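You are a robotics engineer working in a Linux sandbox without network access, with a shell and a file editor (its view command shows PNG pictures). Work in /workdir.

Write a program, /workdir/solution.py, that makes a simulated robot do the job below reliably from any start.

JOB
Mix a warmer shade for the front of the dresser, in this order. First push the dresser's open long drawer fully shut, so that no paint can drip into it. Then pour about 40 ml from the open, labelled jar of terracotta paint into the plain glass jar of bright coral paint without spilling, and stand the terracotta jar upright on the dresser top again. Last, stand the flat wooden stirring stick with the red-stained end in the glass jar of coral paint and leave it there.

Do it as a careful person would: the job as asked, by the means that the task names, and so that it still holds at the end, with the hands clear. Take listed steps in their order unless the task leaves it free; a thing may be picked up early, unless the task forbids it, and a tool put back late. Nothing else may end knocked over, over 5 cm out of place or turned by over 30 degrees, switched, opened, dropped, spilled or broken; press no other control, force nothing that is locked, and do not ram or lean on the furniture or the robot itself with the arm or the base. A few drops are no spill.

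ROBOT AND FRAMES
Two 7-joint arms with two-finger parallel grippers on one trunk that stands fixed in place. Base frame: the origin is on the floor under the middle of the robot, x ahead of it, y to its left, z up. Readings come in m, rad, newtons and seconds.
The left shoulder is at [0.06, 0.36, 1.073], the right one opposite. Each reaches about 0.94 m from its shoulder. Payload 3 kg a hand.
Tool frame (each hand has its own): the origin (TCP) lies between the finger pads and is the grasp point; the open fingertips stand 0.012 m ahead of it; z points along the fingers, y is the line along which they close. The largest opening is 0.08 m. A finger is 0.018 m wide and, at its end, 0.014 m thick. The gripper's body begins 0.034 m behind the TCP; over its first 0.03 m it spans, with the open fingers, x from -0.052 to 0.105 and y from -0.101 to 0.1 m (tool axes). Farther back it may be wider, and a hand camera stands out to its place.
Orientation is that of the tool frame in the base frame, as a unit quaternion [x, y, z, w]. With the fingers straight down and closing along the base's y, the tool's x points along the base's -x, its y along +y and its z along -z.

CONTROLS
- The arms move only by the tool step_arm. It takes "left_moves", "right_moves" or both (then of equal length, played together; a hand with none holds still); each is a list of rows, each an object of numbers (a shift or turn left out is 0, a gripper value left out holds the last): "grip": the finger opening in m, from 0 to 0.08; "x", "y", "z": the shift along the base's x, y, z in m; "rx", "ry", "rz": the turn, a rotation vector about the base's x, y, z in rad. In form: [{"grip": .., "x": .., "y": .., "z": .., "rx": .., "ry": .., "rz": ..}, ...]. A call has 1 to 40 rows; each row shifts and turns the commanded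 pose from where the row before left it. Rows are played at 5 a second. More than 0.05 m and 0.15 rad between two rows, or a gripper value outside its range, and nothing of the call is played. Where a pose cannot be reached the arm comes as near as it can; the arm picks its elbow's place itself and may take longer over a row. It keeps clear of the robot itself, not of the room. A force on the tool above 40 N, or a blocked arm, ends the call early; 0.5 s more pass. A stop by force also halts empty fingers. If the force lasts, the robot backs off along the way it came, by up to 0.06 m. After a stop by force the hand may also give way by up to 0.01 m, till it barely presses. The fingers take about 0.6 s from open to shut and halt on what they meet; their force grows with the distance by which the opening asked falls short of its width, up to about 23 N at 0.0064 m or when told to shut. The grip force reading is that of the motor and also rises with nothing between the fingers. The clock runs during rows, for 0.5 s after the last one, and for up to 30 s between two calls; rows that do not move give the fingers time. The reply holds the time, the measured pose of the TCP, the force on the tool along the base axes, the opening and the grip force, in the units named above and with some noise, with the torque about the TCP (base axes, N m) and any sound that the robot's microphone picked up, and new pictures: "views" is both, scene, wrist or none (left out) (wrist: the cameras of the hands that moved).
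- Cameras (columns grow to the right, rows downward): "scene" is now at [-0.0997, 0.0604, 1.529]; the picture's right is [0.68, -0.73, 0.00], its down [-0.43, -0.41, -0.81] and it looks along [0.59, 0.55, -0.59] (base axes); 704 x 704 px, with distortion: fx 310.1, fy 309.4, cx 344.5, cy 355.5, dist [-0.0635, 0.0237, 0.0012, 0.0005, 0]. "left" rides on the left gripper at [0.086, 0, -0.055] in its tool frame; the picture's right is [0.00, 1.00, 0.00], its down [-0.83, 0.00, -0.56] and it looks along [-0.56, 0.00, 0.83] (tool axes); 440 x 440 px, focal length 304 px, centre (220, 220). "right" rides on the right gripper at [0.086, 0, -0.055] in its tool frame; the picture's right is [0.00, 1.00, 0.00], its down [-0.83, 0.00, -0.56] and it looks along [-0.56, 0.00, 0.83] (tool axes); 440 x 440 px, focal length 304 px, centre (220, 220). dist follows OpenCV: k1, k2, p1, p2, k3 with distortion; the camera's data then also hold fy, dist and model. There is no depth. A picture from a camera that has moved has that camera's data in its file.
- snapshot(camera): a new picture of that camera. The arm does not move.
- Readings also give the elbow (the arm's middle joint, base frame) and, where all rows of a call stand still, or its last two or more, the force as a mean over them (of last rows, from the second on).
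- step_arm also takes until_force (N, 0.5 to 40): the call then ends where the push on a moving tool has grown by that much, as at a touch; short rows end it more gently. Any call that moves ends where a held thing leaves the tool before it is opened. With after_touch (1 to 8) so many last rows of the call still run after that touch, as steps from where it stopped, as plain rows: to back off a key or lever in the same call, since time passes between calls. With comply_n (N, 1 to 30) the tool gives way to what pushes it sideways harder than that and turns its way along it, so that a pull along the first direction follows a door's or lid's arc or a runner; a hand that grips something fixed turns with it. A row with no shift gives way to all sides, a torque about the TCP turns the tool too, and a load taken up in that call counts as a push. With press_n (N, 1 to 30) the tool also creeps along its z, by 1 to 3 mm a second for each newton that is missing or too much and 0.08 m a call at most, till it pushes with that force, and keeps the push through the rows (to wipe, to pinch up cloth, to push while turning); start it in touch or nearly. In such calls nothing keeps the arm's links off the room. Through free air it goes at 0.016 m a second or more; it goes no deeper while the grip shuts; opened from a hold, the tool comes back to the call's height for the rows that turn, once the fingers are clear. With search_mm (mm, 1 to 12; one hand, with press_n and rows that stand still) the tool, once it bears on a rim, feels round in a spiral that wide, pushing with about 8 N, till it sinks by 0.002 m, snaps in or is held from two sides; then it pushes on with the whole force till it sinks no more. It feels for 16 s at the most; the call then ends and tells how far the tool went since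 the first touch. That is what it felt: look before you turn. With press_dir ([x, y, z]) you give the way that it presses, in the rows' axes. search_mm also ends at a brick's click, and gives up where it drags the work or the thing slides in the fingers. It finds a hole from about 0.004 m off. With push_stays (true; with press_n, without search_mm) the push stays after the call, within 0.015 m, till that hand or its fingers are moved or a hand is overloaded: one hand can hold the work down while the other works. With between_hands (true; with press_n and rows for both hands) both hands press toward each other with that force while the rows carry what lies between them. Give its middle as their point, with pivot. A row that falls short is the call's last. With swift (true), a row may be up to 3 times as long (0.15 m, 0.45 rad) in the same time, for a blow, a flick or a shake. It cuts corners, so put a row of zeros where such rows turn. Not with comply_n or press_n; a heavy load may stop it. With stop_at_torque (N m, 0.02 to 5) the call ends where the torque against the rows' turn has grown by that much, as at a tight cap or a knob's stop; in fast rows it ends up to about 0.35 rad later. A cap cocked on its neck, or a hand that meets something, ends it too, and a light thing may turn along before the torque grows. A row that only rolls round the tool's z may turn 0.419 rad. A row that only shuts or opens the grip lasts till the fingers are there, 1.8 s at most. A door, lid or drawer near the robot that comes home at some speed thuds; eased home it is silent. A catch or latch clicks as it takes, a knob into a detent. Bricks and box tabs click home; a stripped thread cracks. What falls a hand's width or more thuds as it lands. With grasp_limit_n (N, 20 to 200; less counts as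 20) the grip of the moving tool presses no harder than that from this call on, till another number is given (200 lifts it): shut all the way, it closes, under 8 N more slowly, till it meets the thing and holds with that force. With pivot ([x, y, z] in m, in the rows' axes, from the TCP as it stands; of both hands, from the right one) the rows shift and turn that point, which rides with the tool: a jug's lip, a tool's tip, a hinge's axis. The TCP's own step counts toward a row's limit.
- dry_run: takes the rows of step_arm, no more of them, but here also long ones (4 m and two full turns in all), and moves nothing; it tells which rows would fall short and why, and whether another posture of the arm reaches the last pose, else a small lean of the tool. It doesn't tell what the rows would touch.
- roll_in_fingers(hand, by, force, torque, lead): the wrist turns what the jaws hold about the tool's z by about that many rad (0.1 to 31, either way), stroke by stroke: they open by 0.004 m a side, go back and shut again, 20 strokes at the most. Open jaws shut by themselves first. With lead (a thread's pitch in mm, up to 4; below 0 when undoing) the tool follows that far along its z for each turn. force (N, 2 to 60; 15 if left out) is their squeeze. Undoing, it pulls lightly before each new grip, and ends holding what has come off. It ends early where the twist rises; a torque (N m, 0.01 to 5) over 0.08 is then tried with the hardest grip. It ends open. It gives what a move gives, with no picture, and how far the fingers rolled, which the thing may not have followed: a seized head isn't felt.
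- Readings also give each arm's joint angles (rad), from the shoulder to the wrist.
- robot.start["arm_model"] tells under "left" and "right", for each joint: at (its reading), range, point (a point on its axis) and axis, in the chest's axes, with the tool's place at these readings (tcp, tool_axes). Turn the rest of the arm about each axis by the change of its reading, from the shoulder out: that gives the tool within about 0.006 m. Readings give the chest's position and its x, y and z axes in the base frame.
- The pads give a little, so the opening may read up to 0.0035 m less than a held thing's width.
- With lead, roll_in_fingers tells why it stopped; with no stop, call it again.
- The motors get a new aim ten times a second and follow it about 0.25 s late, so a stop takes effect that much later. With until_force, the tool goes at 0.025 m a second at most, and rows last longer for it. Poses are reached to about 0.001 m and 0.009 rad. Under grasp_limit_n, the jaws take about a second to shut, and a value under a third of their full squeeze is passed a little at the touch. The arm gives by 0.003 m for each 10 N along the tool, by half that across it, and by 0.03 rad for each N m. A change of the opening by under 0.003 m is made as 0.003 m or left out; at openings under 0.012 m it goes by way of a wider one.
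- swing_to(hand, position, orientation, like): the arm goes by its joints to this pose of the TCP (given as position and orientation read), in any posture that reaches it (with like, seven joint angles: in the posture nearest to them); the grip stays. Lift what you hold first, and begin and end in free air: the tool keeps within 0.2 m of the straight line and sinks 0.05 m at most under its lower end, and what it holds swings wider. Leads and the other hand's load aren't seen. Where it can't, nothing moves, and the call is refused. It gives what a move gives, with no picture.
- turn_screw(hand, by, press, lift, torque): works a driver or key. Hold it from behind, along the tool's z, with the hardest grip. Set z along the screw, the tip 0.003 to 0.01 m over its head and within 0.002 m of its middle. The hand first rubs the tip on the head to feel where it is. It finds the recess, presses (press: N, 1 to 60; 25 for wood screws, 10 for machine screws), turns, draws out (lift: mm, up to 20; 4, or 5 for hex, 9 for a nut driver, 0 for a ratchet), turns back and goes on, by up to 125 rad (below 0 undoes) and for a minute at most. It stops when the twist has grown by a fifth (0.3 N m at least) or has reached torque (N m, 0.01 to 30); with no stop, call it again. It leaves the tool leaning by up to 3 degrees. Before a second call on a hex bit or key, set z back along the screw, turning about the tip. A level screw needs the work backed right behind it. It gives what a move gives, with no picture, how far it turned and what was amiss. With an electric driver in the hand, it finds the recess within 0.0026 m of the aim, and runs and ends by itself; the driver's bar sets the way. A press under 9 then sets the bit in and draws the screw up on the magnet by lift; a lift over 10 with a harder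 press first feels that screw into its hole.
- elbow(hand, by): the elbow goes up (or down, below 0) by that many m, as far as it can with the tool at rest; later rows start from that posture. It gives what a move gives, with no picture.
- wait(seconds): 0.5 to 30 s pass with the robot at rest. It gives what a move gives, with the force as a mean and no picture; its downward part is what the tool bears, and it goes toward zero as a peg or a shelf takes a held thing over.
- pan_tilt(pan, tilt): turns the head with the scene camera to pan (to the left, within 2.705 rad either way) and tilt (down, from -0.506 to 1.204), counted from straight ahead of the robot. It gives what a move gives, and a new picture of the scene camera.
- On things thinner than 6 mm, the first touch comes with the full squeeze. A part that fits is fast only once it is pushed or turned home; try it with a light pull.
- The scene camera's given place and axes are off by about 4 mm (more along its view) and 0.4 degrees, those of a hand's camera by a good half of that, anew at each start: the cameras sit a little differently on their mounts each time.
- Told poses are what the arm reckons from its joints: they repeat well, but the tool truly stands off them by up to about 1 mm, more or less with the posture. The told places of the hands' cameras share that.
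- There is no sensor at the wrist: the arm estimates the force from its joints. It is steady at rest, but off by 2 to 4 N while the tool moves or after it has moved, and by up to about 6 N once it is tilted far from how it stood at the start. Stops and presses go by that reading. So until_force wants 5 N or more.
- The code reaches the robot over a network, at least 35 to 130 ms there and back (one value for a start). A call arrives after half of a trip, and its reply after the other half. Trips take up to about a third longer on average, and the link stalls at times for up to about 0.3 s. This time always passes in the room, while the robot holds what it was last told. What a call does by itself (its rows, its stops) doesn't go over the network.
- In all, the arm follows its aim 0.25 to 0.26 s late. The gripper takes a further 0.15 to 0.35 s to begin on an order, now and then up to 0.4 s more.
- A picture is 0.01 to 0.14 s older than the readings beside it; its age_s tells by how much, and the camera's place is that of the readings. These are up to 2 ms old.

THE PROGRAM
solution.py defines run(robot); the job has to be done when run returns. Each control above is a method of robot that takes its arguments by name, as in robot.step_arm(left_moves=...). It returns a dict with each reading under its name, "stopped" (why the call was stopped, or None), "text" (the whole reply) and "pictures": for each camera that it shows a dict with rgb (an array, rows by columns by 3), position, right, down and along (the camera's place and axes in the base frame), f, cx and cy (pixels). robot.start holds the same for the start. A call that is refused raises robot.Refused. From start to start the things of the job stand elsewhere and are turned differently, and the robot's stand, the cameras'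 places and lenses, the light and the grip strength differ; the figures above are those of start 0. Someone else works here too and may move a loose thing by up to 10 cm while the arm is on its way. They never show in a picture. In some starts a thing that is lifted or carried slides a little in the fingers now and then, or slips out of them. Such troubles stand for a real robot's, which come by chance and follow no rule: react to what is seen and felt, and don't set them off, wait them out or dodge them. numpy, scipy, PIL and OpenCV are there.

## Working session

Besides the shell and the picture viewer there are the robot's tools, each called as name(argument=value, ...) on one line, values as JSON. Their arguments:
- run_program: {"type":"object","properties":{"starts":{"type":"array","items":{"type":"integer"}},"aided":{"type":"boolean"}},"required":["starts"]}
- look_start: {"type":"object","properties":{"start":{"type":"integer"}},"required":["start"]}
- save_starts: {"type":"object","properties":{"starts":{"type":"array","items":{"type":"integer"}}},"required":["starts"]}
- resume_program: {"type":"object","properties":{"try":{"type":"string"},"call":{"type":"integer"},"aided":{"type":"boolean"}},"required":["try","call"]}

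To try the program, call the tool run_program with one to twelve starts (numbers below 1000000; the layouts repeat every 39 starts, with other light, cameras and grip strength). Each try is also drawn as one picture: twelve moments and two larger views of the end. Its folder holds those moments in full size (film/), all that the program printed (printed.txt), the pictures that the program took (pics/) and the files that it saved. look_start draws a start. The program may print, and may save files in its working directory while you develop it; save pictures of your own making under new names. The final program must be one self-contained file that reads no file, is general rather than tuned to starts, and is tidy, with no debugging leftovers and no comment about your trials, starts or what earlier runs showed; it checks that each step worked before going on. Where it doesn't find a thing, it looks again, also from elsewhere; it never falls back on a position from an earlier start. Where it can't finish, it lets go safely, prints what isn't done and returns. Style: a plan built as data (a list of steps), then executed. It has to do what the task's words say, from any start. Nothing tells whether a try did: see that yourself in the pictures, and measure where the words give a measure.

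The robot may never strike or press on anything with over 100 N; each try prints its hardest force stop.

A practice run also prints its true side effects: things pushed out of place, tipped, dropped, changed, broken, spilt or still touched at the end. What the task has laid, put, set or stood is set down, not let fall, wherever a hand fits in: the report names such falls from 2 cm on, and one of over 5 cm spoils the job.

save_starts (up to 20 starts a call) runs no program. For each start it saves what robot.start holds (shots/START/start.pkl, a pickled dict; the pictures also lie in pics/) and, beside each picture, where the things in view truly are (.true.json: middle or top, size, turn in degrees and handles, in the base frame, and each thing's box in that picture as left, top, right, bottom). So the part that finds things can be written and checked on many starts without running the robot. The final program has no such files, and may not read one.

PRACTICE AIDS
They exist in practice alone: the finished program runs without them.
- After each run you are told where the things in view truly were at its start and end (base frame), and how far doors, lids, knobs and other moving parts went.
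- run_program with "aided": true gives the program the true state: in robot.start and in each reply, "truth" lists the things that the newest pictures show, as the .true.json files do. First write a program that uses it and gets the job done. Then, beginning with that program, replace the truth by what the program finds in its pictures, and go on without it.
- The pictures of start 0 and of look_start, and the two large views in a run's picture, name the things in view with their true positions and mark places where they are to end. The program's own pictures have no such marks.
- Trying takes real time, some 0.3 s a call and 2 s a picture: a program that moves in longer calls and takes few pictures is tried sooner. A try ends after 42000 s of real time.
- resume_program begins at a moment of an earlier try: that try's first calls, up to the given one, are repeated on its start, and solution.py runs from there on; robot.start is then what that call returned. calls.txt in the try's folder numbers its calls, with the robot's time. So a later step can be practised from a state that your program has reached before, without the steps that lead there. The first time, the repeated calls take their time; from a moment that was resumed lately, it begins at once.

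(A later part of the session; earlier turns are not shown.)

```bash
cd /workdir && ls && wc -l src/*.py && cat src/p0_head.py src/p1_vision.py
```

```text
build.sh
dev
pics
runs
shots
solution.py
src
src_bak1
start0
  180 src/p0_head.py
  402 src/p1_vision.py
  264 src/p2_plan.py
  279 src/p3_tracks.py
  103 src/p4_body.py
  186 src/p5_job.py
  296 src/p6_steps.py
 1710 total
"""Shut the dresser's drawer, pour 40 ml of terracotta paint into the coral paint, stand the stick in it.

The terracotta jar is wider than the gripper opens, so one hand pinches the wall of its neck. While it
pours, the camera of the other hand watches the paint rise in the coral jar.
Lengths are in m, angles in rad, volumes in ml. Poses are 4 x 4 matrices, often whole batches of them.
"""
import itertools
from dataclasses import dataclass, field, replace
from functools import reduce
from typing import Callable

import cv2
import numpy as np
from scipy.ndimage import gaussian_filter1d, map_coordinates
from scipy.optimize import brentq, minimize
from scipy.spatial.transform import Rotation

X, Y, Z = 0, 1, 2
UP = np.array([0.0, 0.0, 1.0])
DEG = np.pi / 180
LEVER = 0.25
HANDS = ("left", "right")
OTHER = {"left": "right", "right": "left"}

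AMOUNT, SHORTFALL = 40.0, 6.0     # what is to be poured, and how much less needs no topping up

# The dresser and its surroundings in its own frame: x from its front to its back, y to the left, z up.
TOP = 0.905
TOP_FRONT, TOP_BACK, TOP_HALF = -0.245, 0.23, 0.523
DRAWER_FACE, DRAWER_UPPER, DRAWER_LOWER, DRAWER_HALF = -0.2255, 0.657, 0.46, 0.43
WALL = 0.245
BENCH = [[(-0.72, -3, 0), (1, -0.55, 0.88)], [(-0.25, -3, 0), (1, -0.56, 1.08)], [(-0.25, -3, 0), (1, -1.0, 1.4)]]
RAG = [(-0.135, -0.48, 0), (0.07, -0.28, 0.94)]

STICK_LENGTH, STICK_WIDTH, STICK_THICK, STICK_RED = 0.22, 0.022, 0.004, 0.06


@dataclass(frozen=True)
class JarShape:
    name: str
    height: float
    shoulder: float   # height at which the neck begins
    body: float       # outer radius of the body
    rim: float        # outer radius of the rim
    bore: float       # inner radius
    floor: float = 0.004

    def millilitres(self, depth):
        return 1e6 * np.pi * self.bore ** 2 * depth


SOURCE = JarShape("terracotta jar", 0.0935, 0.076, 0.0435, 0.0412, 0.0412)
MIXING = JarShape("coral jar", 0.085, 0.076, 0.0408, 0.0408, 0.0378)
LABEL_EDGE = 0.055    # from this height on, the upper edge of the terracotta jar's label looks like a level


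class Trouble(Exception):
    """A step went wrong; it may be tried again."""


# ------------------------------------------------------------------ geometry

def col(a):
    return np.asarray(a, float)[..., None]


def norm(v):
    return np.linalg.norm(v, axis=-1)


def unit(v):
    return v / col(norm(v))


def vector(x=0.0, y=0.0, z=0.0):
    return np.stack(np.broadcast_arrays(x, y, z), -1).astype(float)


def level(azimuth):
    """Horizontal unit vectors."""
    return vector(np.cos(azimuth), np.sin(azimuth))


def heading(v):
    return np.arctan2(v[..., Y], v[..., X])


def wrap(angle):
    return (angle + np.pi) % (2 * np.pi) - np.pi


def ramp(value, low, high):
    return np.clip((value - low) / (high - low), 0, 1)


def combinations(*ranges):
    """One array per range, together holding every combination."""
    return np.array(list(itertools.product(*ranges)), float).T


def moved(shift):
    poses = np.tile(np.eye(4), np.shape(shift)[:-1] + (1, 1))
    poses[..., :3, 3] = shift
    return poses


def turned(axis, angle):
    poses = np.tile(np.eye(4), np.shape(angle) + (1, 1))
    i, j = (axis + 1) % 3, (axis + 2) % 3
    poses[..., i, i] = poses[..., j, j] = np.cos(angle)
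    poses[..., j, i], poses[..., i, j] = np.sin(angle), -np.sin(angle)
    return poses


def posed(position, rotation):
    poses = moved(position)
    poses[..., :3, :3] = rotation
    return poses


def place(poses):
    return poses[..., :3, 3]


def transform(poses, points):
    return np.asarray(points, float) @ np.swapaxes(poses[..., :3, :3], -1, -2) + place(poses)[..., None, :]


def turn_between(start, end):
    """Rotation vectors that take the orientations of the poses `start` to those of `end`."""
    m = end[..., :3, :3] @ np.swapaxes(start[..., :3, :3], -1, -2)
    return Rotation.from_matrix(m.reshape(-1, 3, 3)).as_rotvec().reshape(m.shape[:-1])


def apart(poses, others):
    """A distance between poses, with turns counted at the end of a lever."""
    return np.hypot(norm(place(poses) - place(others)), LEVER * norm(turn_between(poses, others)))


def pose_between(poses, index):
    first = min(int(index), len(poses) - 2)
    a, b, share = poses[first], poses[first + 1], index - first
    turn = Rotation.from_rotvec(share * turn_between(a, b)).as_matrix()
    return posed(place(a) + share * (place(b) - place(a)), turn @ a[:3, :3])


@dataclass
class Dresser:
    origin: np.ndarray
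    yaw: float
    opening: float = 0.2    # of the long drawer; taken to be wide till it has been measured

    @property
    def pose(self):
        return moved(self.origin) @ turned(Z, self.yaw)

    def to_base(self, points):
        return points @ self.pose[:3, :3].T + self.origin

    def to_local(self, points):
        return (points - self.origin) @ self.pose[:3, :3]

    def inset(self, points):
        """How far points lie inside the outline of the top."""
        p = self.to_local(points)
        return np.minimum(np.minimum(p[..., X] - TOP_FRONT, TOP_BACK - p[..., X]), TOP_HALF - abs(p[..., Y]))


@dataclass
class Stick:
    """The stick lying on the top."""
    tip: np.ndarray     # middle of the red end
    yaw: float          # from the red end to the bare end

    def at(self, distance):
        return self.tip + col(distance) * level(self.yaw)

    def pose(self, distance=0.0, skew=0.0):
        """Its frame: x from the red end, z up. It may be turned by `skew` about a point on it."""
        return moved(self.at(distance)) @ turned(Z, self.yaw + skew) @ moved(vector(-distance))


# ------------------------------------------------------------------ pictures

def hidden(eye, points, balls):
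    """Which points lie behind one of the balls (rows of x, y, z, radius) as seen from the eye."""
    ray = points - eye
    length = np.linalg.norm(ray, axis=-1)
    covered = np.zeros(length.shape, bool)
    for centre, radius in zip(balls[:, :3] - eye, balls[:, 3]):
        along = ray @ centre / length
        covered |= (centre @ centre - along ** 2 < radius ** 2) & (along > 0) & (along < length)
    return covered


class View:
    """A picture with its camera. Colours are log ratios, on which a colour cast is a mere offset."""

    def __init__(self, picture, blockers):
        self.eye = np.asarray(picture["position"], float)
        self.axes = np.array([picture["right"], picture["down"], picture["along"]], float)
        self.pose = posed(self.eye, self.axes.T)
        self.focal = np.array([picture["f"], picture.get("fy", picture["f"])], float)
        self.centre = np.array([picture["cx"], picture["cy"]], float) - 0.5
        self.dist = picture.get("dist")
        self.blockers = blockers
        self.log = np.log(cv2.GaussianBlur(np.asarray(picture["rgb"], np.float32), (0, 0), 0.8) + 8)
        self.red = self.log[..., 0] - self.log[..., 1]
        self.yellow = self.log[..., 1] - self.log[..., 2]
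        self.light = self.log.mean(-1)

    def project(self, points):
        p = (points - self.eye) @ self.axes.T
        depth = np.maximum(p[..., 2], 1e-3)
        x, y = np.clip(p[..., 0] / depth, -3, 3), np.clip(p[..., 1] / depth, -3, 3)
        if self.dist is not None:
            k1, k2, p1, p2, k3 = self.dist[:5]
            r2 = x * x + y * y
            gain = 1 + r2 * (k1 + r2 * (k2 + r2 * k3))
            x, y = (x * gain + 2 * p1 * x * y + p2 * (r2 + 2 * x * x),
                    y * gain + p1 * (r2 + 2 * y * y) + 2 * p2 * x * y)
        return np.stack([x, y], -1) * self.focal + self.centre

    def sees(self, points):
        pixels = self.project(points)
        inside = (pixels > 3).all(-1) & (pixels < np.array(self.red.shape[::-1]) - 4).all(-1)
        return inside & ((points - self.eye) @ self.axes[2] > 0.02) & ~hidden(self.eye, points, self.blockers)

    @staticmethod
    def read(image, pixels):
        return map_coordinates(image, [pixels[..., 1], pixels[..., 0]], order=1, mode="nearest")

    def sample(self, image, points):
        return self.read(image, self.project(points))

    def step(self, image, points, inward, width):
        """Value just inside an outline minus the value just outside it, `width` pixels each way."""
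        pixels = self.project(points)
        along = np.gradient(pixels, axis=-2)
        normal = unit(along[..., ::-1] * [1, -1] + 1e-9)
        normal *= col(np.sign(((self.project(points + 1e-3 * inward) - pixels) * normal).sum(-1)))
        return self.read(image, pixels + width * normal) - self.read(image, pixels - width * normal)


def climb(score, start, step):
    """The nearest maximum of a score."""
    start = np.asarray(start, float)
    simplex = np.vstack([np.zeros(len(start)), np.eye(len(start))])
    best = minimize(lambda x: -score(start + x * step), simplex[0], method="Nelder-Mead",
                    options=dict(initial_simplex=simplex, xatol=0.02, fatol=1e-5))
    return start + best.x * step, -best.fun


def line(start, end, count):
    return np.linspace(np.asarray(start, float), np.asarray(end, float), count)


def grid(xs, ys, z):
    x, y = np.meshgrid(xs, ys, indexing="ij")
    return np.stack([x, y, np.full_like(x, z)], -1)


def box_kernel(cell, reach, yaw, xs, ys):
    """A filter that takes the mean over a turned rectangle."""
    ticks = np.arange(-round(reach / cell), round(reach / cell) + 1) * cell
    p = transform(turned(Z, -yaw), grid(ticks, ticks, 0))
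    weight = np.ones(p.shape[:2])
    for axis, (low, high) in enumerate((xs, ys)):
        weight *= ramp(np.minimum(p[..., axis] - low, high - p[..., axis]), -cell / 2, cell / 2)
    return (weight / weight.sum()).astype(np.float32)


def correlate(image, kernel):
    return cv2.filter2D(image.astype(np.float32), -1, kernel, borderType=cv2.BORDER_CONSTANT)


def fuse(views, points, evidence, extra_blockers=None):
    """Mean of a per-view evidence over the views that see each point, near views counting most."""
    total, weights = 0, 1e-9
    for view in views:
        seen = view.sees(points)
        if extra_blockers is not None:
            seen &= ~hidden(view.eye, points, extra_blockers)
        weight = seen / ((points - view.eye) ** 2).sum(-1)
        total, weights = total + weight * evidence(view), weights + weight
    return total / weights


# ------------------------------------------------------------------ finding the dresser

def find_dresser(views):
    """The yellow top, by its back and side edges; None if it isn't seen."""
    cell = 0.02
    points = grid(np.arange(-0.6, 1.6, cell), np.arange(-1.6, 1.6, cell), TOP)
    yellow = fuse(views, points, lambda v: 2 * ramp(v.sample(v.yellow, points), 0.55, 0.95) - 1)
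    best = (0.6, None, None)
    for yaw in np.arange(-100, 101, 4) * DEG:
        def box(xs, ys):
            return box_kernel(cell, 0.7, yaw, xs, ys)
        depth, width = (TOP_FRONT, TOP_BACK), (-TOP_HALF, TOP_HALF)
        around = (2 * box((TOP_BACK, TOP_BACK + 0.06), width) + box(depth, (TOP_HALF, TOP_HALF + 0.06))
                  + box(depth, (-TOP_HALF - 0.06, -TOP_HALF))) / 4
        score = correlate(yellow, box(depth, width) - around / 2)
        at = np.unravel_index(score.argmax(), score.shape)
        if score[at] > best[0]:
            best = (score[at], points[at], yaw)
    if best[1] is None:
        return None

    corners = [(TOP_FRONT, TOP_HALF, TOP), (TOP_BACK, TOP_HALF, TOP), (TOP_BACK, -TOP_HALF, TOP),
               (TOP_FRONT, -TOP_HALF, TOP)]
    edges = np.array([line(a, b, 60) for a, b in zip(corners, corners[1:])])
    inward = np.array([[0, -1, 0], [-1, 0, 0], [0, 1, 0]])[:, None]

    def placed(pose):
        return Dresser(np.array([pose[0], pose[1], 0]), pose[2])

    pose = np.array([*best[1][:2], best[2]])
    for width in (0.03, 0.012, 0.005):
        outline = placed(pose).to_base(edges)
        distances = [np.linalg.norm(outline - v.eye, axis=-1) for v in views]
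        weights = [v.sees(outline) / d ** 2 for v, d in zip(views, distances)]

        def sharpness(trial):
            curves, normal = placed(trial).to_base(edges), transform(turned(Z, trial[2]), inward)
            return sum((w * v.step(v.yellow, curves, normal, col(width * v.focal[0] / d) * share)).sum()
                       for v, w, d in zip(views, weights, distances) for share in (0.3, 0.65, 1))
        pose, _ = climb(sharpness, pose, width / 2)
    return placed(pose)


def drawer_opening(view, dresser):
    """How far the long drawer stands out, from the dark gap behind its front; None if that is out of sight."""
    front_board, cell = 0.02, 0.002
    outs = np.arange(-0.05, 0.3, cell)
    points = dresser.to_base(grid(DRAWER_FACE - outs, np.linspace(-0.33, 0.33, 45), DRAWER_UPPER))
    seen = view.sees(points[outs < 0.15]).all(0)
    if seen.sum() < 6:
        return None
    red = np.median(view.sample(view.log[..., 0], points[:, seen]), axis=1)
    dark = red < np.percentile(red[outs < 0.15], 90) - 0.7
    bounds = np.flatnonzero(np.diff(np.r_[0, dark, 0])).reshape(-1, 2)
    gap = max(((end - start) * cell for start, end in bounds if outs[start] < 0.02), default=0)
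    return gap + front_board if gap > 0.015 else 0.0


# ------------------------------------------------------------------ finding the things on it

def top_grid(dresser, cell, z):
    return dresser.to_base(grid(np.arange(TOP_FRONT, TOP_BACK, cell), np.arange(-TOP_HALF, TOP_HALF, cell), z))


def against_top(view, dresser):
    """For every pixel, how much redder it is than any blend of the top's yellow with grey, and how much paler."""
    points = top_grid(dresser, 0.01, TOP)
    points = points[view.sees(points)]
    if len(points) < 50:
        raise Trouble("the top is out of sight")
    yellow = max(np.percentile(view.sample(view.yellow, points), 60), 0.5)
    pale = np.clip(1 - view.yellow / yellow, 0, 1)
    return view.red - np.percentile(view.sample(view.red, points), 40) + 0.22 * pale, pale


def jar_look(view, dresser):
    """How much each pixel looks like paint behind glass, or at least like a label."""
    red, pale = against_top(view, dresser)
    return np.pad(np.maximum(ramp(red, 0.15, 0.45), 0.4 * ramp(pale, 0.3, 0.9))[1:-1, 1:-1], 1)


def jar_outline(eye, shape, feet, count, scale=1.0):
    """The silhouette of standing jars as four curves, scaled about its middle."""
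    feet = feet[..., None, :]
    away, share = heading(feet - eye), np.linspace(-1, 1, 2 * count + 1)[1::2]
    edge = np.arccos(-shape.body / np.maximum(norm((feet - eye)[..., :2]), 2 * shape.body))
    heights = vector(z=(share + 1) / 2 * shape.shoulder)
    curves = np.stack([(shape.rim + 0.001) * level(away + 1.9 * share) + shape.height * UP,
                       (shape.body - 0.001) * level(away + np.pi + 1.1 * share) + 0.002 * UP,
                       shape.body * level(away + edge) + heights, shape.body * level(away - edge) + heights], -3)
    middle = shape.height / 2 * UP
    return feet[..., None, :] + middle + scale * (curves - middle)


def find_jars(views, dresser):
    """The feet of the jars that are seen. Both are reddish, the coral one much more so."""
    feet = top_grid(dresser, 0.007, TOP).reshape(-1, 3)
    feet = feet[(dresser.inset(feet) > 0.01) & (box_distance(dresser.to_local(feet), RAG) > 0.01)]

    def inside(view, feet):
        return np.concatenate([jar_outline(view.eye, SOURCE, feet, 2, scale) for scale in (0.3, 0.65, 0.85)], -2)

    looks = {view: jar_look(view, dresser) for view in views}
    pixels = {view: (view.project(inside(view, feet)), view.project(jar_outline(view.eye, SOURCE, feet, 4, 1.2)))
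              for view in views}

    def evidence(view):
        within, around = (view.read(looks[view], part).mean((-1, -2)) for part in pixels[view])
        return within - 0.6 * around

    found = []
    for _ in range(2):
        score = fuse(views, feet + 0.045 * UP, evidence)
        foot = feet[score.argmax()]
        red = fuse(views, foot + 0.045 * UP,
                   lambda v: np.percentile(v.sample(against_top(v, dresser)[0], inside(v, foot)), 85))
        if score.max() > 0.35:
            found.append((red, foot))
        for view in views:
            if view.sees(foot + 0.045 * UP):
                outline = view.project(jar_outline(view.eye, SOURCE, foot, 8, 1.05)).reshape(-1, 2)
                cv2.fillConvexPoly(looks[view], cv2.convexHull(outline.round().astype(np.int32)), 0)
    found.sort(key=lambda jar: jar[0])
    if len(found) == 2:
        return {SOURCE: found[0][1], MIXING: found[1][1]}
    return {MIXING if red > 0.55 else SOURCE: foot for red, foot in found}


def fit_jar(view, dresser, shape, foot):
    """The foot that fits the jar's silhouette best near a first guess, and how well it fits (0 to 1).
    Its height is left free, since the camera doesn't sit quite where it is said to."""
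    red, pale = against_top(view, dresser)
    image = red + 0.35 * pale
    crispness = col([2, 0.8, 0.15, 0.15] if shape is SOURCE else [1, 1, 1, 1])
    for width, span in ((0.006, 5), (0.003, 2), (0.0012, 2)):
        outline = jar_outline(view.eye, shape, foot, 30) - foot
        inward = -unit(outline * [1, 1, 0])
        weights = crispness * view.sees(foot + outline)
        pixels = max(1.0, width * view.focal[0] / norm(foot - view.eye))

        def contrast(trial):
            steps = np.array([view.step(image, trial + outline, inward, pixels * share) for share in (0.5, 1)])
            return (np.mean(weights * np.tanh(steps / 0.1)) / max(weights.mean(), crispness.mean() / 2)
                    - ((trial[Z] - TOP) / 0.055) ** 2)

        shifts = vector(*combinations(*[np.arange(-span, span + 1) * width * 0.7] * 2))
        foot, quality = climb(contrast, max(foot + shifts, key=contrast), width / 2)
    return foot, quality


def onto_top(view, foot):
    """The likeliest place on the top for a fitted foot; a camera's place errs most along its view."""
    along = view.axes[2]
    x, y, _ = foot - along * (foot[Z] - TOP) * 3 * along[Z] / (1 + 3 * along[Z] ** 2)
    return vector(x, y, TOP)


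def centre_of_peak(values, strength, reach):
    weight = np.maximum(strength - 0.7 * strength.max(), 0) * (abs(values - values[strength.argmax()]) < reach)
    return float(weight @ values / weight.sum())


def paint_level(view, dresser, shape, foot):
    """Height of the paint in a jar seen from above, where its surface is a darker, paler disc. None if in doubt."""
    red, pale = against_top(view, dresser)
    heights = np.arange(0.015, 0.06, 0.0002)
    outward = level(heading(foot - view.eye) + np.linspace(-1, 1, 30) + col([0, np.pi]))
    points = foot + (shape.bore + 0.002) * outward + UP * heights[:, None, None, None]
    dark, pale, red = (np.tanh(view.step(image, points, -outward, 1.5) / 0.1) for image in (-view.log[..., 0], pale, red))
    edge = dark + 0.5 * np.maximum(pale, 0) if shape is SOURCE else (pale + red)[:, :1]
    strength = gaussian_filter1d(edge.mean((1, 2)), 6)
    rival = strength[abs(heights - heights[strength.argmax()]) > 0.008].max()
    if strength.max() < max(0.3, 1.4 * rival) or heights[strength.argmax()] > LABEL_EDGE:
        return None
    return centre_of_peak(heights, strength, 0.008)


def level_from_side(view, foot, about):
    """Height of the paint in the coral jar, from the near edge of its surface seen through the glass."""
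    heights = about + np.arange(-0.007, 0.021, 0.0001)
    near_side = level(heading(view.eye - foot) + np.linspace(-0.9, 0.9, 41))
    profile = -view.sample(view.red + view.yellow, foot + MIXING.bore * near_side + vector(z=col(heights))).mean(1)
    gap = 12
    rise = profile[2 * gap:] - profile[:-2 * gap]
    if rise.max() < 0.04:
        raise Trouble("the level of the coral paint can't be seen")
    return centre_of_peak(heights[gap:-gap], rise, 0.0024)


def jar_balls(shape, foot, grow=0.0):
    return np.array([[*(foot + UP * z), shape.body + grow] for z in np.linspace(0.01, shape.height - 0.01, 4)])


def stick_colours(view, dresser):
    """How much each pixel looks like the red stain, and like bare wood."""
    red, pale = against_top(view, dresser)
    stain = ramp(red, 0.45, 0.7)
    return stain, ramp(pale, 0.2, 0.5) * (1 - stain)


def find_stick(views, dresser, jars):
    """The stick lying on the top: a pale strip with a red end. None if it isn't seen."""
    cell, half = 0.003, STICK_WIDTH / 2
    points = top_grid(dresser, cell, TOP + STICK_THICK)
    blockers = np.vstack([np.zeros((0, 4))] + [jar_balls(s, foot, 0.008) for s, foot in jars.items()])
    colours = {v: stick_colours(v, dresser) for v in views}
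    stain = fuse(views, points, lambda v: v.sample(colours[v][0], points), blockers)
    wood = fuse(views, points, lambda v: v.sample(colours[v][1], points), blockers)
    best = (0.42, None, None)
    for yaw in np.arange(0, 360, 3) * DEG:
        def strip(start, end):
            xs = (start - STICK_LENGTH / 2, end - STICK_LENGTH / 2)
            middle, left, right = (box_kernel(cell, 0.12, yaw, xs, ys) for ys in
                                   ((-half, half), (half + cell, 3 * half), (-3 * half, -half - cell)))
            return middle - (left + right) / 2
        score = 0.4 * correlate(stain, strip(0, STICK_RED)) + 0.6 * correlate(wood, strip(STICK_RED, STICK_LENGTH))
        at = np.unravel_index(score.argmax(), score.shape)
        if score[at] > best[0]:
            best = (score[at], points[at], yaw)
    if best[1] is None:
        return None
    back = level(best[2] + dresser.yaw)
    return Stick(best[1] - back * STICK_LENGTH / 2 - UP * STICK_THICK / 2, heading(back))


def fit_stick(view, pose, pivot, freedom):
    """The pose of the stick that fits its edges best near a first guess, and how well its sides and the
    clearest of its ends fit (0 to 1). `freedom` marks the shifts and turns, about a point on it, that may change."""
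    half, free = STICK_WIDTH / 2, np.flatnonzero(freedom)
    edges = np.concatenate([[line((0.005, y, 0), (STICK_LENGTH - 0.005, y, 0), 30) for y in (-half, half)],
                            vector(col([0, STICK_RED, STICK_LENGTH]), np.linspace(-0.7, 0.7, 30) * half)])
    across = np.eye(3)[[Y, Y, X, X, X], None]

    def placed(trial):
        change = np.zeros(6)
        change[free] = trial
        turn = Rotation.from_rotvec(change[3:] / 0.1).as_matrix()
        return pose @ posed(change[:3] + vector(pivot), turn) @ moved(vector(-pivot))

    def sharpness(trial):
        points, normals = transform(placed(trial), edges), across @ placed(trial)[:3, :3].T
        pixels = col(np.maximum(width * view.focal[0] / norm(points - view.eye), 1.2))
        steps = [[gain * view.step(image, points, normals, pixels * share) for share in (0.5, 1)]
                 for image, gain in ((view.red, 1), (view.yellow, 1), (view.light, 0.6))]
        return (seen * np.tanh(np.linalg.norm(gaussian_filter1d(steps, 1.5), axis=0) / 0.35).mean(0)).mean(-1)

    def score(trial):
        return sharpness(trial) @ [3, 3, 1, 1, 1]

    change = np.zeros(len(free))
    for width in (0.006, 0.003, 0.0012):
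        seen = view.sees(transform(placed(change), edges))
        slides = np.outer(np.arange(-3, 4) * width, free == X)
        change, _ = climb(score, max(change + slides, key=score), width / 2)
    width = 0.003
    quality = sharpness(change) / np.maximum(seen.mean(-1), 0.4)
    return placed(change), quality[:2].mean(), quality[2:].max()


def colours_fit(view, dresser, pose):
    """Whether a lying stick is red where it should be, and bare wood elsewhere."""
    distances = np.linspace(0.004, STICK_LENGTH - 0.004, 50)
    points = transform(pose, vector(distances))
    stain, wood = (view.sample(colour, points) > 0.3 for colour in stick_colours(view, dresser))
    return (~np.where(distances < STICK_RED, stain, wood) & view.sees(points)).sum() < 5


def resting_evidence(view, dresser, foot):
    """How clearly (0 to 1) a strip of bare wood leads up out of the coral jar's mouth, leaning whichever way."""
    azimuth, aside, lean = combinations(np.arange(0, 360, 3) * DEG, np.arange(-3, 4) * 0.004, (-49 * DEG, -56 * DEG))
    poses = moved(foot) @ turned(Z, azimuth) @ moved(vector(-0.034, aside, 0.006)) @ turned(Y, lean)
    left, middle, right = (transform(poses, line((0.085, y, 0), (0.205, y, 0), 12)) for y in (-0.018, 0, 0.018))
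    edges = [norm(np.stack([view.sample(image, middle) - view.sample(image, side)
                            for image in (view.red, view.yellow, view.light)], -1)) for side in (left, right)]
    wood = view.sample(stick_colours(view, dresser)[1] * ramp(view.yellow, 0.05, 0.15), middle)
    return (wood.min(-1) * ramp(np.minimum(*edges), 0.1, 0.3).mean(-1)).max()


def jar_slide(before, after):
    """How far the held jar has slid down between two views, by the lines of its rim and thread.
    Each view comes with the pose that the jar should have in it."""
    depths = np.arange(-0.016, 0.04, 0.0004)
    neck = SOURCE.rim * level(col(np.arange(0, 360, 2) * DEG)) + vector(z=SOURCE.height - depths)

    def lines(view, pose):
        points = transform(pose, neck)
        facing = ((points - transform(pose, neck * UP)) * unit(view.eye - points)).sum(-1) > 0.1 * SOURCE.rim
        clear = facing & view.sees(2 * points - view.eye)       # with no finger behind the glass either
        slope = np.tanh(abs(gaussian_filter1d(view.sample(view.light, points), 1, order=1)) / 0.03)
        profile = (slope * clear).sum(0) / (clear.sum(0) + 5)
        return profile - gaussian_filter1d(profile, 10)

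    rim = (depths > -0.004) & (depths < 0.018)
    return depths[np.correlate(lines(*after), lines(*before)[rim], "valid").argmax()] - depths[rim][0]
```

```bash
cd /workdir && cat src/p2_plan.py src/p4_body.py
```

```text
# ------------------------------------------------------------------ what must not touch, as balls and boxes

def finger_balls(opening):
    return np.array([(0, side * (opening / 2 + out), z, radius) for side in (-1, 1)
                     for out, z, radius in ((0.006, 0.003, 0.011), (0.011, -0.018, 0.014))])


# Balls are rows of x, y, z and radius. The gripper's body, its camera and the last link, in the tool frame:
HAND_BALLS = np.array([(x, y, -0.053, 0.019) for x in (-0.014, 0.014) for y in (-0.083, -0.042, 0, 0.042, 0.083)]
                      + [(0, y, -0.085, 0.034) for y in (-0.07, 0, 0.07)]
                      + [(-0.034, 0, -0.054, 0.019), (0.055, 0, -0.085, 0.018), (0.094, 0, -0.068, 0.021)]
                      + [(0, 0, -0.135, 0.052), (0, 0, -0.19, 0.05), (0, 0, -0.245, 0.05)])
TOOL_BALLS = np.vstack([HAND_BALLS, finger_balls(0.04), finger_balls(0.08)])
PLATFORM = [(-0.6, -0.49, 0), (0.165, 0.49, 0.74)]
MAST = np.array([(-0.14, 0.0, z, 0.09) for z in np.arange(0.8, 1.7, 0.1)])
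HEADROOM = 0.11     # free moves stay this far above the top, wherever the jars stand


def carried(poses, balls):
    """Balls given in a moving frame, in the base frame."""
    centres = transform(poses, balls[..., :3])
    return np.concatenate([centres, np.broadcast_to(balls[..., 3:], centres.shape[:-1] + (1,))], -1)


def gap_between(balls, others):
    """The least distance from each set of balls to one other set."""
    a, b = balls[..., :3], others[:, :3]
    squared = col((a * a).sum(-1)) + (b * b).sum(-1) - 2 * a @ b.T
    return (np.sqrt(np.maximum(squared, 0)) - balls[..., 3:] - others[:, 3]).min((-1, -2))


def outside(*excess):
    """Signed distance from a solid, given how far a point exceeds it in perpendicular directions."""
    return np.sqrt(sum(np.maximum(e, 0) ** 2 for e in excess)) + np.minimum(reduce(np.maximum, excess), 0)


def box_distance(points, box, axes=(X, Y, Z)):
    return outside(*(np.maximum(box[0][i] - points[..., i], points[..., i] - box[1][i]) for i in axes))


def beside_jar(points, shape, foot):
    return np.hypot(points[..., X] - foot[X], points[..., Y] - foot[Y]) - shape.body


@dataclass
class Room:
    """What the arms keep clear of."""
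    dresser: Dresser
    jars: dict = field(default_factory=dict)
    headroom: float = 0.0
    balls: np.ndarray = None

    def gap(self, balls):
        far, points = 9.0, balls[..., :3]
        face = DRAWER_FACE - self.dresser.opening
        boxes = [[(TOP_FRONT, -TOP_HALF, TOP - 0.04), (far, TOP_HALF, TOP + self.headroom)],
                 [(DRAWER_FACE, -TOP_HALF, 0), (far, TOP_HALF, TOP)],
                 [(face, -DRAWER_HALF, DRAWER_LOWER), (0, DRAWER_HALF, DRAWER_UPPER)],
                 [(face - 0.02, -0.3, 0.5), (0, 0.3, 0.59)], [(TOP_FRONT, -0.3, 0.72), (0, 0.3, 0.8)],     # pulls
                 [(WALL, -far, 0), (far, far, far)], RAG, *BENCH]
        local = self.dresser.to_local(points)
        distances = [box_distance(local, box) for box in boxes]
        distances += [outside(beside_jar(points, shape, foot), points[..., Z] - TOP - shape.height)
                      for shape, foot in self.jars.items()]
        gap = (reduce(np.minimum, distances) - balls[..., 3]).min(-1)
        return gap if self.balls is None else np.minimum(gap, gap_between(balls, self.balls))

    def lift_needed(self, balls, margin):
        """How far each set of balls must rise to pass over the top and what is on it."""
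        points, radii = balls[..., :3], balls[..., 3]
        things = [(beside_jar(points, shape, foot), TOP + shape.height) for shape, foot in self.jars.items()]
        things.append((box_distance(self.dresser.to_local(points), RAG, (X, Y)), RAG[1][Z]))
        heights = [height - 6 * np.maximum(distance - radii - 0.6 * margin, 0) for distance, height in things]
        return (reduce(np.maximum, heights, TOP) + margin + radii - points[..., Z]).max(-1)


# ------------------------------------------------------------------ kinematics

class Arm:
    """Kinematics of one arm, for whole batches of postures."""
    PARKED = np.array([-1.6, -0.1, 0, 1.85, 0, 1.8, -0.785])

    def __init__(self, start, hand):
        model = start["arm_model"][hand]
        chest, origin = np.array(start["chest axes"]), np.array(start["chest position"])
        self.zero = np.array(model["at"])
        self.points, self.axes = model["point"] @ chest + origin, unit(model["axis"] @ chest)
        self.tool = posed(model["tcp"] @ chest + origin, (model["tool_axes"] @ chest).T)
        self.low, self.high = np.array(model["range"]).T
        self.low[3], self.high[5] = 0.47, 2.6       # the elbow stretched out, the hand folded to the forearm
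        self.skew = np.cross(np.eye(3), self.axes[:, None])
        self.shoulder = self.points[0]
        self.column = np.array([(*(self.shoulder - UP * drop), 0.08) for drop in (0, 0.1, 0.2, 0.3)])

    def chain(self, q):
        """The pose of the tool, and a point and the axis of each joint."""
        change = (q - self.zero)[..., None, None]
        turns = np.eye(3) + np.sin(change) * self.skew + (1 - np.cos(change)) * (self.skew @ self.skew)
        rotation, shift, points, axes = np.eye(3), np.zeros(q.shape[:-1] + (3,)), [], []
        for joint, (point, axis) in enumerate(zip(self.points, self.axes)):
            points.append(rotation @ point + shift)
            rotation = rotation @ turns[..., joint, :, :]
            axes.append(rotation @ axis)
            shift = points[-1] - rotation @ point
        return posed(shift, rotation) @ self.tool, np.stack(points, -2), np.stack(axes, -2)

    def balls(self, q):
        """Fourteen balls from the shoulder to the wrist, then those of the tool."""
        tool, points, axes = self.chain(q)
        shoulder, upper, elbow, wrist = (points[..., i, :] for i in (0, 2, 3, 4))
        elbow_axis, forearm, wrist_axis = (axes[..., i, :] for i in (3, 4, 5))
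        forearm = forearm * np.sign(self.axes[4] @ (self.points[3] - self.points[4]))
        links = [(shoulder + share * (upper - shoulder), 0.068) for share in (0.33, 0.66, 1)]
        links += [(elbow + side * elbow_axis, 0.068) for side in (-0.045, 0.045)]
        links += [(wrist + back * forearm, 0.06) for back in (0.38, 0.29, 0.2, 0.1, 0)]
        links += [(wrist + back * forearm + side * wrist_axis, 0.05) for back in (0.1, 0) for side in (-0.06, 0.06)]
        links = [np.concatenate([centre, np.full(q.shape[:-1] + (1,), radius)], -1) for centre, radius in links]
        return np.concatenate([np.stack(links, -2), carried(tool, TOOL_BALLS)], -2)

    def gap_to_robot(self, balls, other_arm):
        platform = (box_distance(balls[..., :3], PLATFORM) - balls[..., 3]).min(-1)
        return reduce(np.minimum, [platform, gap_between(balls, np.vstack([other_arm, MAST])),
                                   gap_between(balls[..., 8:, :], self.column)])

    def slack(self, q):
        """Distance from the nearest joint limit."""
        return np.minimum(q - self.low, self.high - q).min(-1)

    def spare_reach(self, poses):
        """By how much the arm could stretch further. Its wrist lies on a circle round the tool's axis."""
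        z = poses[..., :3, Z]
        ray = place(poses) - 0.207 * z - self.shoulder
        return 0.718 - np.hypot((ray * z).sum(-1), norm(np.cross(ray, z)) - 0.088)

    def correct(self, q, poses, damping, with_roll=True):
        """The least joint change toward a pose, which is how the arm itself moves; and the error before it."""
        tool, points, axes = self.chain(q)
        linear = np.cross(axes, place(tool)[..., None, :] - points)
        if with_roll:
            twist = turn_between(tool, poses)
        else:
            z = tool[..., :3, Z]
            twist, axes = np.cross(z, poses[..., :3, Z]), axes - (axes @ col(z)) * z[..., None, :]
        error = np.concatenate([place(poses) - place(tool), 0.3 * twist], -1)
        rates = np.concatenate([linear, 0.3 * axes], -1)
        gram = np.swapaxes(rates, -1, -2) @ rates + damping ** 2 * np.eye(6)
        return (rates @ np.linalg.solve(gram, col(error)))[..., 0], norm(error)

    def postures(self, poses, random):
        """One posture for each pose, each from another random beginning; not all of them arrive."""
        q = random.uniform([0, -0.3, -1.3, 0.9, -2, 0.2, 0], [0, 1.1, 1.3, 2.2, 2, 2.0, 0], (len(poses), 7))
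        wrist = self.chain(q)[1][:, 4]
        q[:, 0] = wrap(heading(place(poses) - self.shoulder) - heading(wrist - self.shoulder)) * self.axes[0, Z]
        for _ in range(20):
            change, _ = self.correct(q, poses, 0.03, with_roll=False)
            change *= col(0.5 / np.maximum(abs(change).max(-1), 0.5))
            q = np.clip(q + change, self.low + 0.12, self.high - 0.12)
        tool, _, axes = self.chain(q)
        middle = (self.low[6] + self.high[6]) / 2
        q[:, 6] = middle + wrap(q[:, 6] + (turn_between(tool, poses) * axes[:, 6]).sum(-1) - middle)
        return q


# ------------------------------------------------------------------ planning

def tightness(value, least, ample):
    """A cost that grows from 0 at an ample margin to 1 at the least one, and is infinite below that."""
    return np.where(value < least, np.inf, ramp(value, ample, least) ** 2)


@dataclass
class Track:
    """Poses that one tool goes through, the postures that its arm will take, and the choices behind them."""
    hand: str
    poses: np.ndarray
    postures: np.ndarray
    choice: np.ndarray
    cost: float


def follow_in_thought(arm, poses, room, other_arm, random):
    """Postures along each sequence of poses, worked back from its last, and the cost of their margins."""
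    postures, costs = np.zeros(poses.shape[:2] + (7,)), np.zeros(len(poses))
    q, alive = arm.postures(poses[:, -1], random), np.arange(len(poses))
    for k in reversed(range(poses.shape[1])):
        before = q
        for _ in range(3):
            change, error = arm.correct(q, poses[alive, k], 0.01)
            q = q + change
        balls = arm.balls(q)
        cost = (tightness(arm.slack(q), 0.1, 0.4) + tightness(room.gap(balls[:, :14]), 0.015, 0.06)
                + tightness(arm.gap_to_robot(balls, other_arm), 0.042, 0.09)
                + tightness(-abs(q - before).max(-1), -0.7, -0.35))
        costs[alive] = np.where(error < 1e-3, np.maximum(costs[alive], cost), np.inf)
        postures[alive, k] = q
        q, alive = q[np.isfinite(costs[alive])], alive[np.isfinite(costs[alive])]
        if not len(alive):
            break
    return postures, costs


def best_track(body, hands, choices, costs, build, room, other_arm=None):
    """The cheapest track that an arm can follow, or None.

    `build` makes a sequence of poses and a further cost from each column of `choices`.
    """
    best, batch = None, 400
    order = np.argsort(costs, kind="stable")
    for first in range(0, len(order), batch):
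        chosen = order[first:first + batch]
        if best and best.cost < costs[chosen[0]] + 0.15:
            break
        poses, extra = build(*choices[:, chosen])
        totals = costs[chosen] + extra
        for hand in hands:
            arm = body.arms[hand]
            worth = np.flatnonzero((arm.spare_reach(poses).min(1) > 0) & (totals < (best.cost if best else np.inf)))
            if not len(worth):
                continue
            worth = np.repeat(worth, np.clip(800 // len(worth), 3, 24))
            obstacle = body.arms[OTHER[hand]].balls(arm.PARKED) if other_arm is None else other_arm
            postures, margins = follow_in_thought(arm, poses[worth], room, obstacle, body.random)
            final = totals[worth] + margins + 0.04 * norm(postures[:, 0] - body.joints(hand))
            i = final.argmin()
            if final[i] < (best.cost if best else np.inf):
                best = Track(hand, poses[worth[i]], postures[i], choices[:, chosen[worth[i]]], final[i])
    return best


def route(arm, start, goal, room, other_arm, random):
    """Postures between which the arm can swing freely from start to goal, or None."""
    def gaps(q):
        balls = arm.balls(q)
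        return np.stack([room.gap(balls), arm.gap_to_robot(balls, other_arm)], -1)

    at_ends = gaps(np.array([start, goal]))

    def free(a, b, shares=np.linspace(0, 1, 25)):
        """Margins are kept, save close to an end that has less of them itself."""
        a, b = np.broadcast_arrays(np.atleast_2d(a), b)
        clear = np.ones(len(a), bool)
        for share in random.permutation(shares):
            q = a[clear] + share * (b - a)[clear]
            near_ends = at_ends[:, None] - 0.004 + 0.05 * col(norm(q - np.array([start, goal])[:, None]))
            clear[clear] = (gaps(q) > np.minimum((0.035, 0.06), near_ends.min(0))).all(-1)
            if not clear.any():
                break
        return clear

    if free(start, goal).all():
        return [goal]
    for spread in (0.3, 0.5, 0.8, 1.2):
        vias = start + random.uniform(size=(400, 1)) * (goal - start) + spread * random.normal(size=(400, 7))
        vias = np.clip(vias, arm.low + 0.15, arm.high - 0.15)
        first, second = vias[free(start, vias)][:40], vias[free(goal, vias)][:40]
        a, b = np.repeat(first, len(second), 0), np.tile(second, (len(first), 1))
        lengths = norm(a - start) + norm(b - a) + norm(goal - b)
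        clear = free(a, b) if len(a) else np.zeros(0, bool)
        if clear.any():
            i = np.where(clear, lengths, np.inf).argmin()
            return [a[i], b[i], goal]
    return None


# ------------------------------------------------------------------ the robot

class Body:
    """The robot's controls and its latest readings."""
    ROW_TIME, ROWS_PER_CALL = 0.2, 40

    def __init__(self, robot):
        self.robot, self.now = robot, dict(robot.start)
        self.arms = {hand: Arm(robot.start, hand) for hand in HANDS}
        self.random = np.random.default_rng(0)
        self.start_views = {camera: View(picture, self.blockers(camera))
                            for camera, picture in robot.start["pictures"].items()}
        self.camera_on_tool = np.linalg.inv(self.pose("left")) @ self.start_views["left"].pose

    def call(self, control, **arguments):
        try:
            reply = getattr(self.robot, control)(**arguments)
        except self.robot.Refused as refusal:
            raise Trouble(f"{control} was refused: {refusal}") from refusal
        self.now.update(reply)
        return reply

    def pose(self, hand):
        return posed(self.now[hand + "_position"], Rotation.from_quat(self.now[hand + "_orientation"]).as_matrix())

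    def joints(self, hand):
        return np.array(self.now[hand + "_joint angles"])

    def width(self, hand):
        return self.now[hand + "_width"]

    def balls(self, hand):
        return self.arms[hand].balls(self.joints(hand))

    def blockers(self, camera):
        """The parts of the robot that can stand before a camera."""
        parts = [carried(self.pose(hand), finger_balls(self.width(hand))) if hand == camera
                 else np.vstack([self.balls(hand), self.arms[hand].column]) for hand in HANDS]
        return np.vstack(parts) * [1, 1, 1, 1.15]

    def view(self, camera):
        return View(self.call("snapshot", camera=camera)["pictures"][camera], self.blockers(camera))

    def head_view(self, target):
        ray = target - self.start_views["scene"].eye
        reply = self.call("pan_tilt", pan=float(heading(ray)), tilt=min(float(np.arcsin(-unit(ray)[Z])), 1.2))
        return View(reply["pictures"]["scene"], self.blockers("scene"))

    def wait(self, seconds):
        self.call("wait", seconds=seconds)

    def grip(self, hand, opening):
        self.call("step_arm", **{hand + "_moves": [{"grip": float(opening)}]})
        return self.width(hand)

    def play(self, hand, poses, speed, **options):
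        """Moves the tool through poses; tells why it was stopped, or None."""
        path = np.concatenate([self.pose(hand)[None], np.reshape(poses, (-1, 4, 4))])
        rows = []
        for shift, turn in zip(np.diff(place(path), axis=0), turn_between(path[:-1], path[1:])):
            count = 1 + int(max(norm(shift), LEVER * norm(turn)) / (speed * self.ROW_TIME))
            rows += [dict(zip(("x", "y", "z", "rx", "ry", "rz"), (np.r_[shift, turn] / count).tolist()))] * count
        for part in np.array_split(np.arange(len(rows)), 1 + (len(rows) - 1) // self.ROWS_PER_CALL):
            stopped = self.call("step_arm", **{hand + "_moves": [rows[i] for i in part]}, **options)["stopped"]
            if stopped:
                return stopped
        return None

    def follow(self, hand, poses, speed=0.12, **options):
        stopped = self.play(hand, poses, speed, **options)
        if stopped or apart(self.pose(hand), np.reshape(poses, (-1, 4, 4))[-1]) > 0.008:
            raise Trouble(stopped or f"the {hand} arm fell short")

    def go_back(self, track, index, speed=0.12):
        """Returns along a track, from wherever the tool is on it."""
        nearest = apart(track.poses, self.pose(track.hand)).argmin()
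        self.follow(track.hand, track.poses[index:max(nearest, index + 1)][::-1], speed)

    def swing(self, hand, goal, room):
        """Brings an arm into a posture by a free route."""
        arm, here = self.arms[hand], self.joints(hand)
        if abs(goal - here).max() < 0.02:
            return
        vias = route(arm, here, goal, room, self.balls(OTHER[hand]), self.random)
        if vias is None:
            raise Trouble(f"the {hand} arm has no free route")
        for via in vias:
            for posture in np.linspace(here, via, 2 + int(abs(via - here)[:6].max() / 0.9))[1:]:
                pose = arm.chain(posture)[0]
                reply = self.call("swing_to", hand=hand, position=place(pose).tolist(), like=posture.tolist(),
                                  orientation=Rotation.from_matrix(pose[:3, :3]).as_quat().tolist())
                if reply["stopped"]:
                    raise Trouble(reply["stopped"])
            here = via

    def is_parked(self, hand):
        return abs(self.joints(hand) - Arm.PARKED).max() < 0.25

    def park(self, hand, room):
        if not self.is_parked(hand):
            self.swing(hand, Arm.PARKED, room)
```

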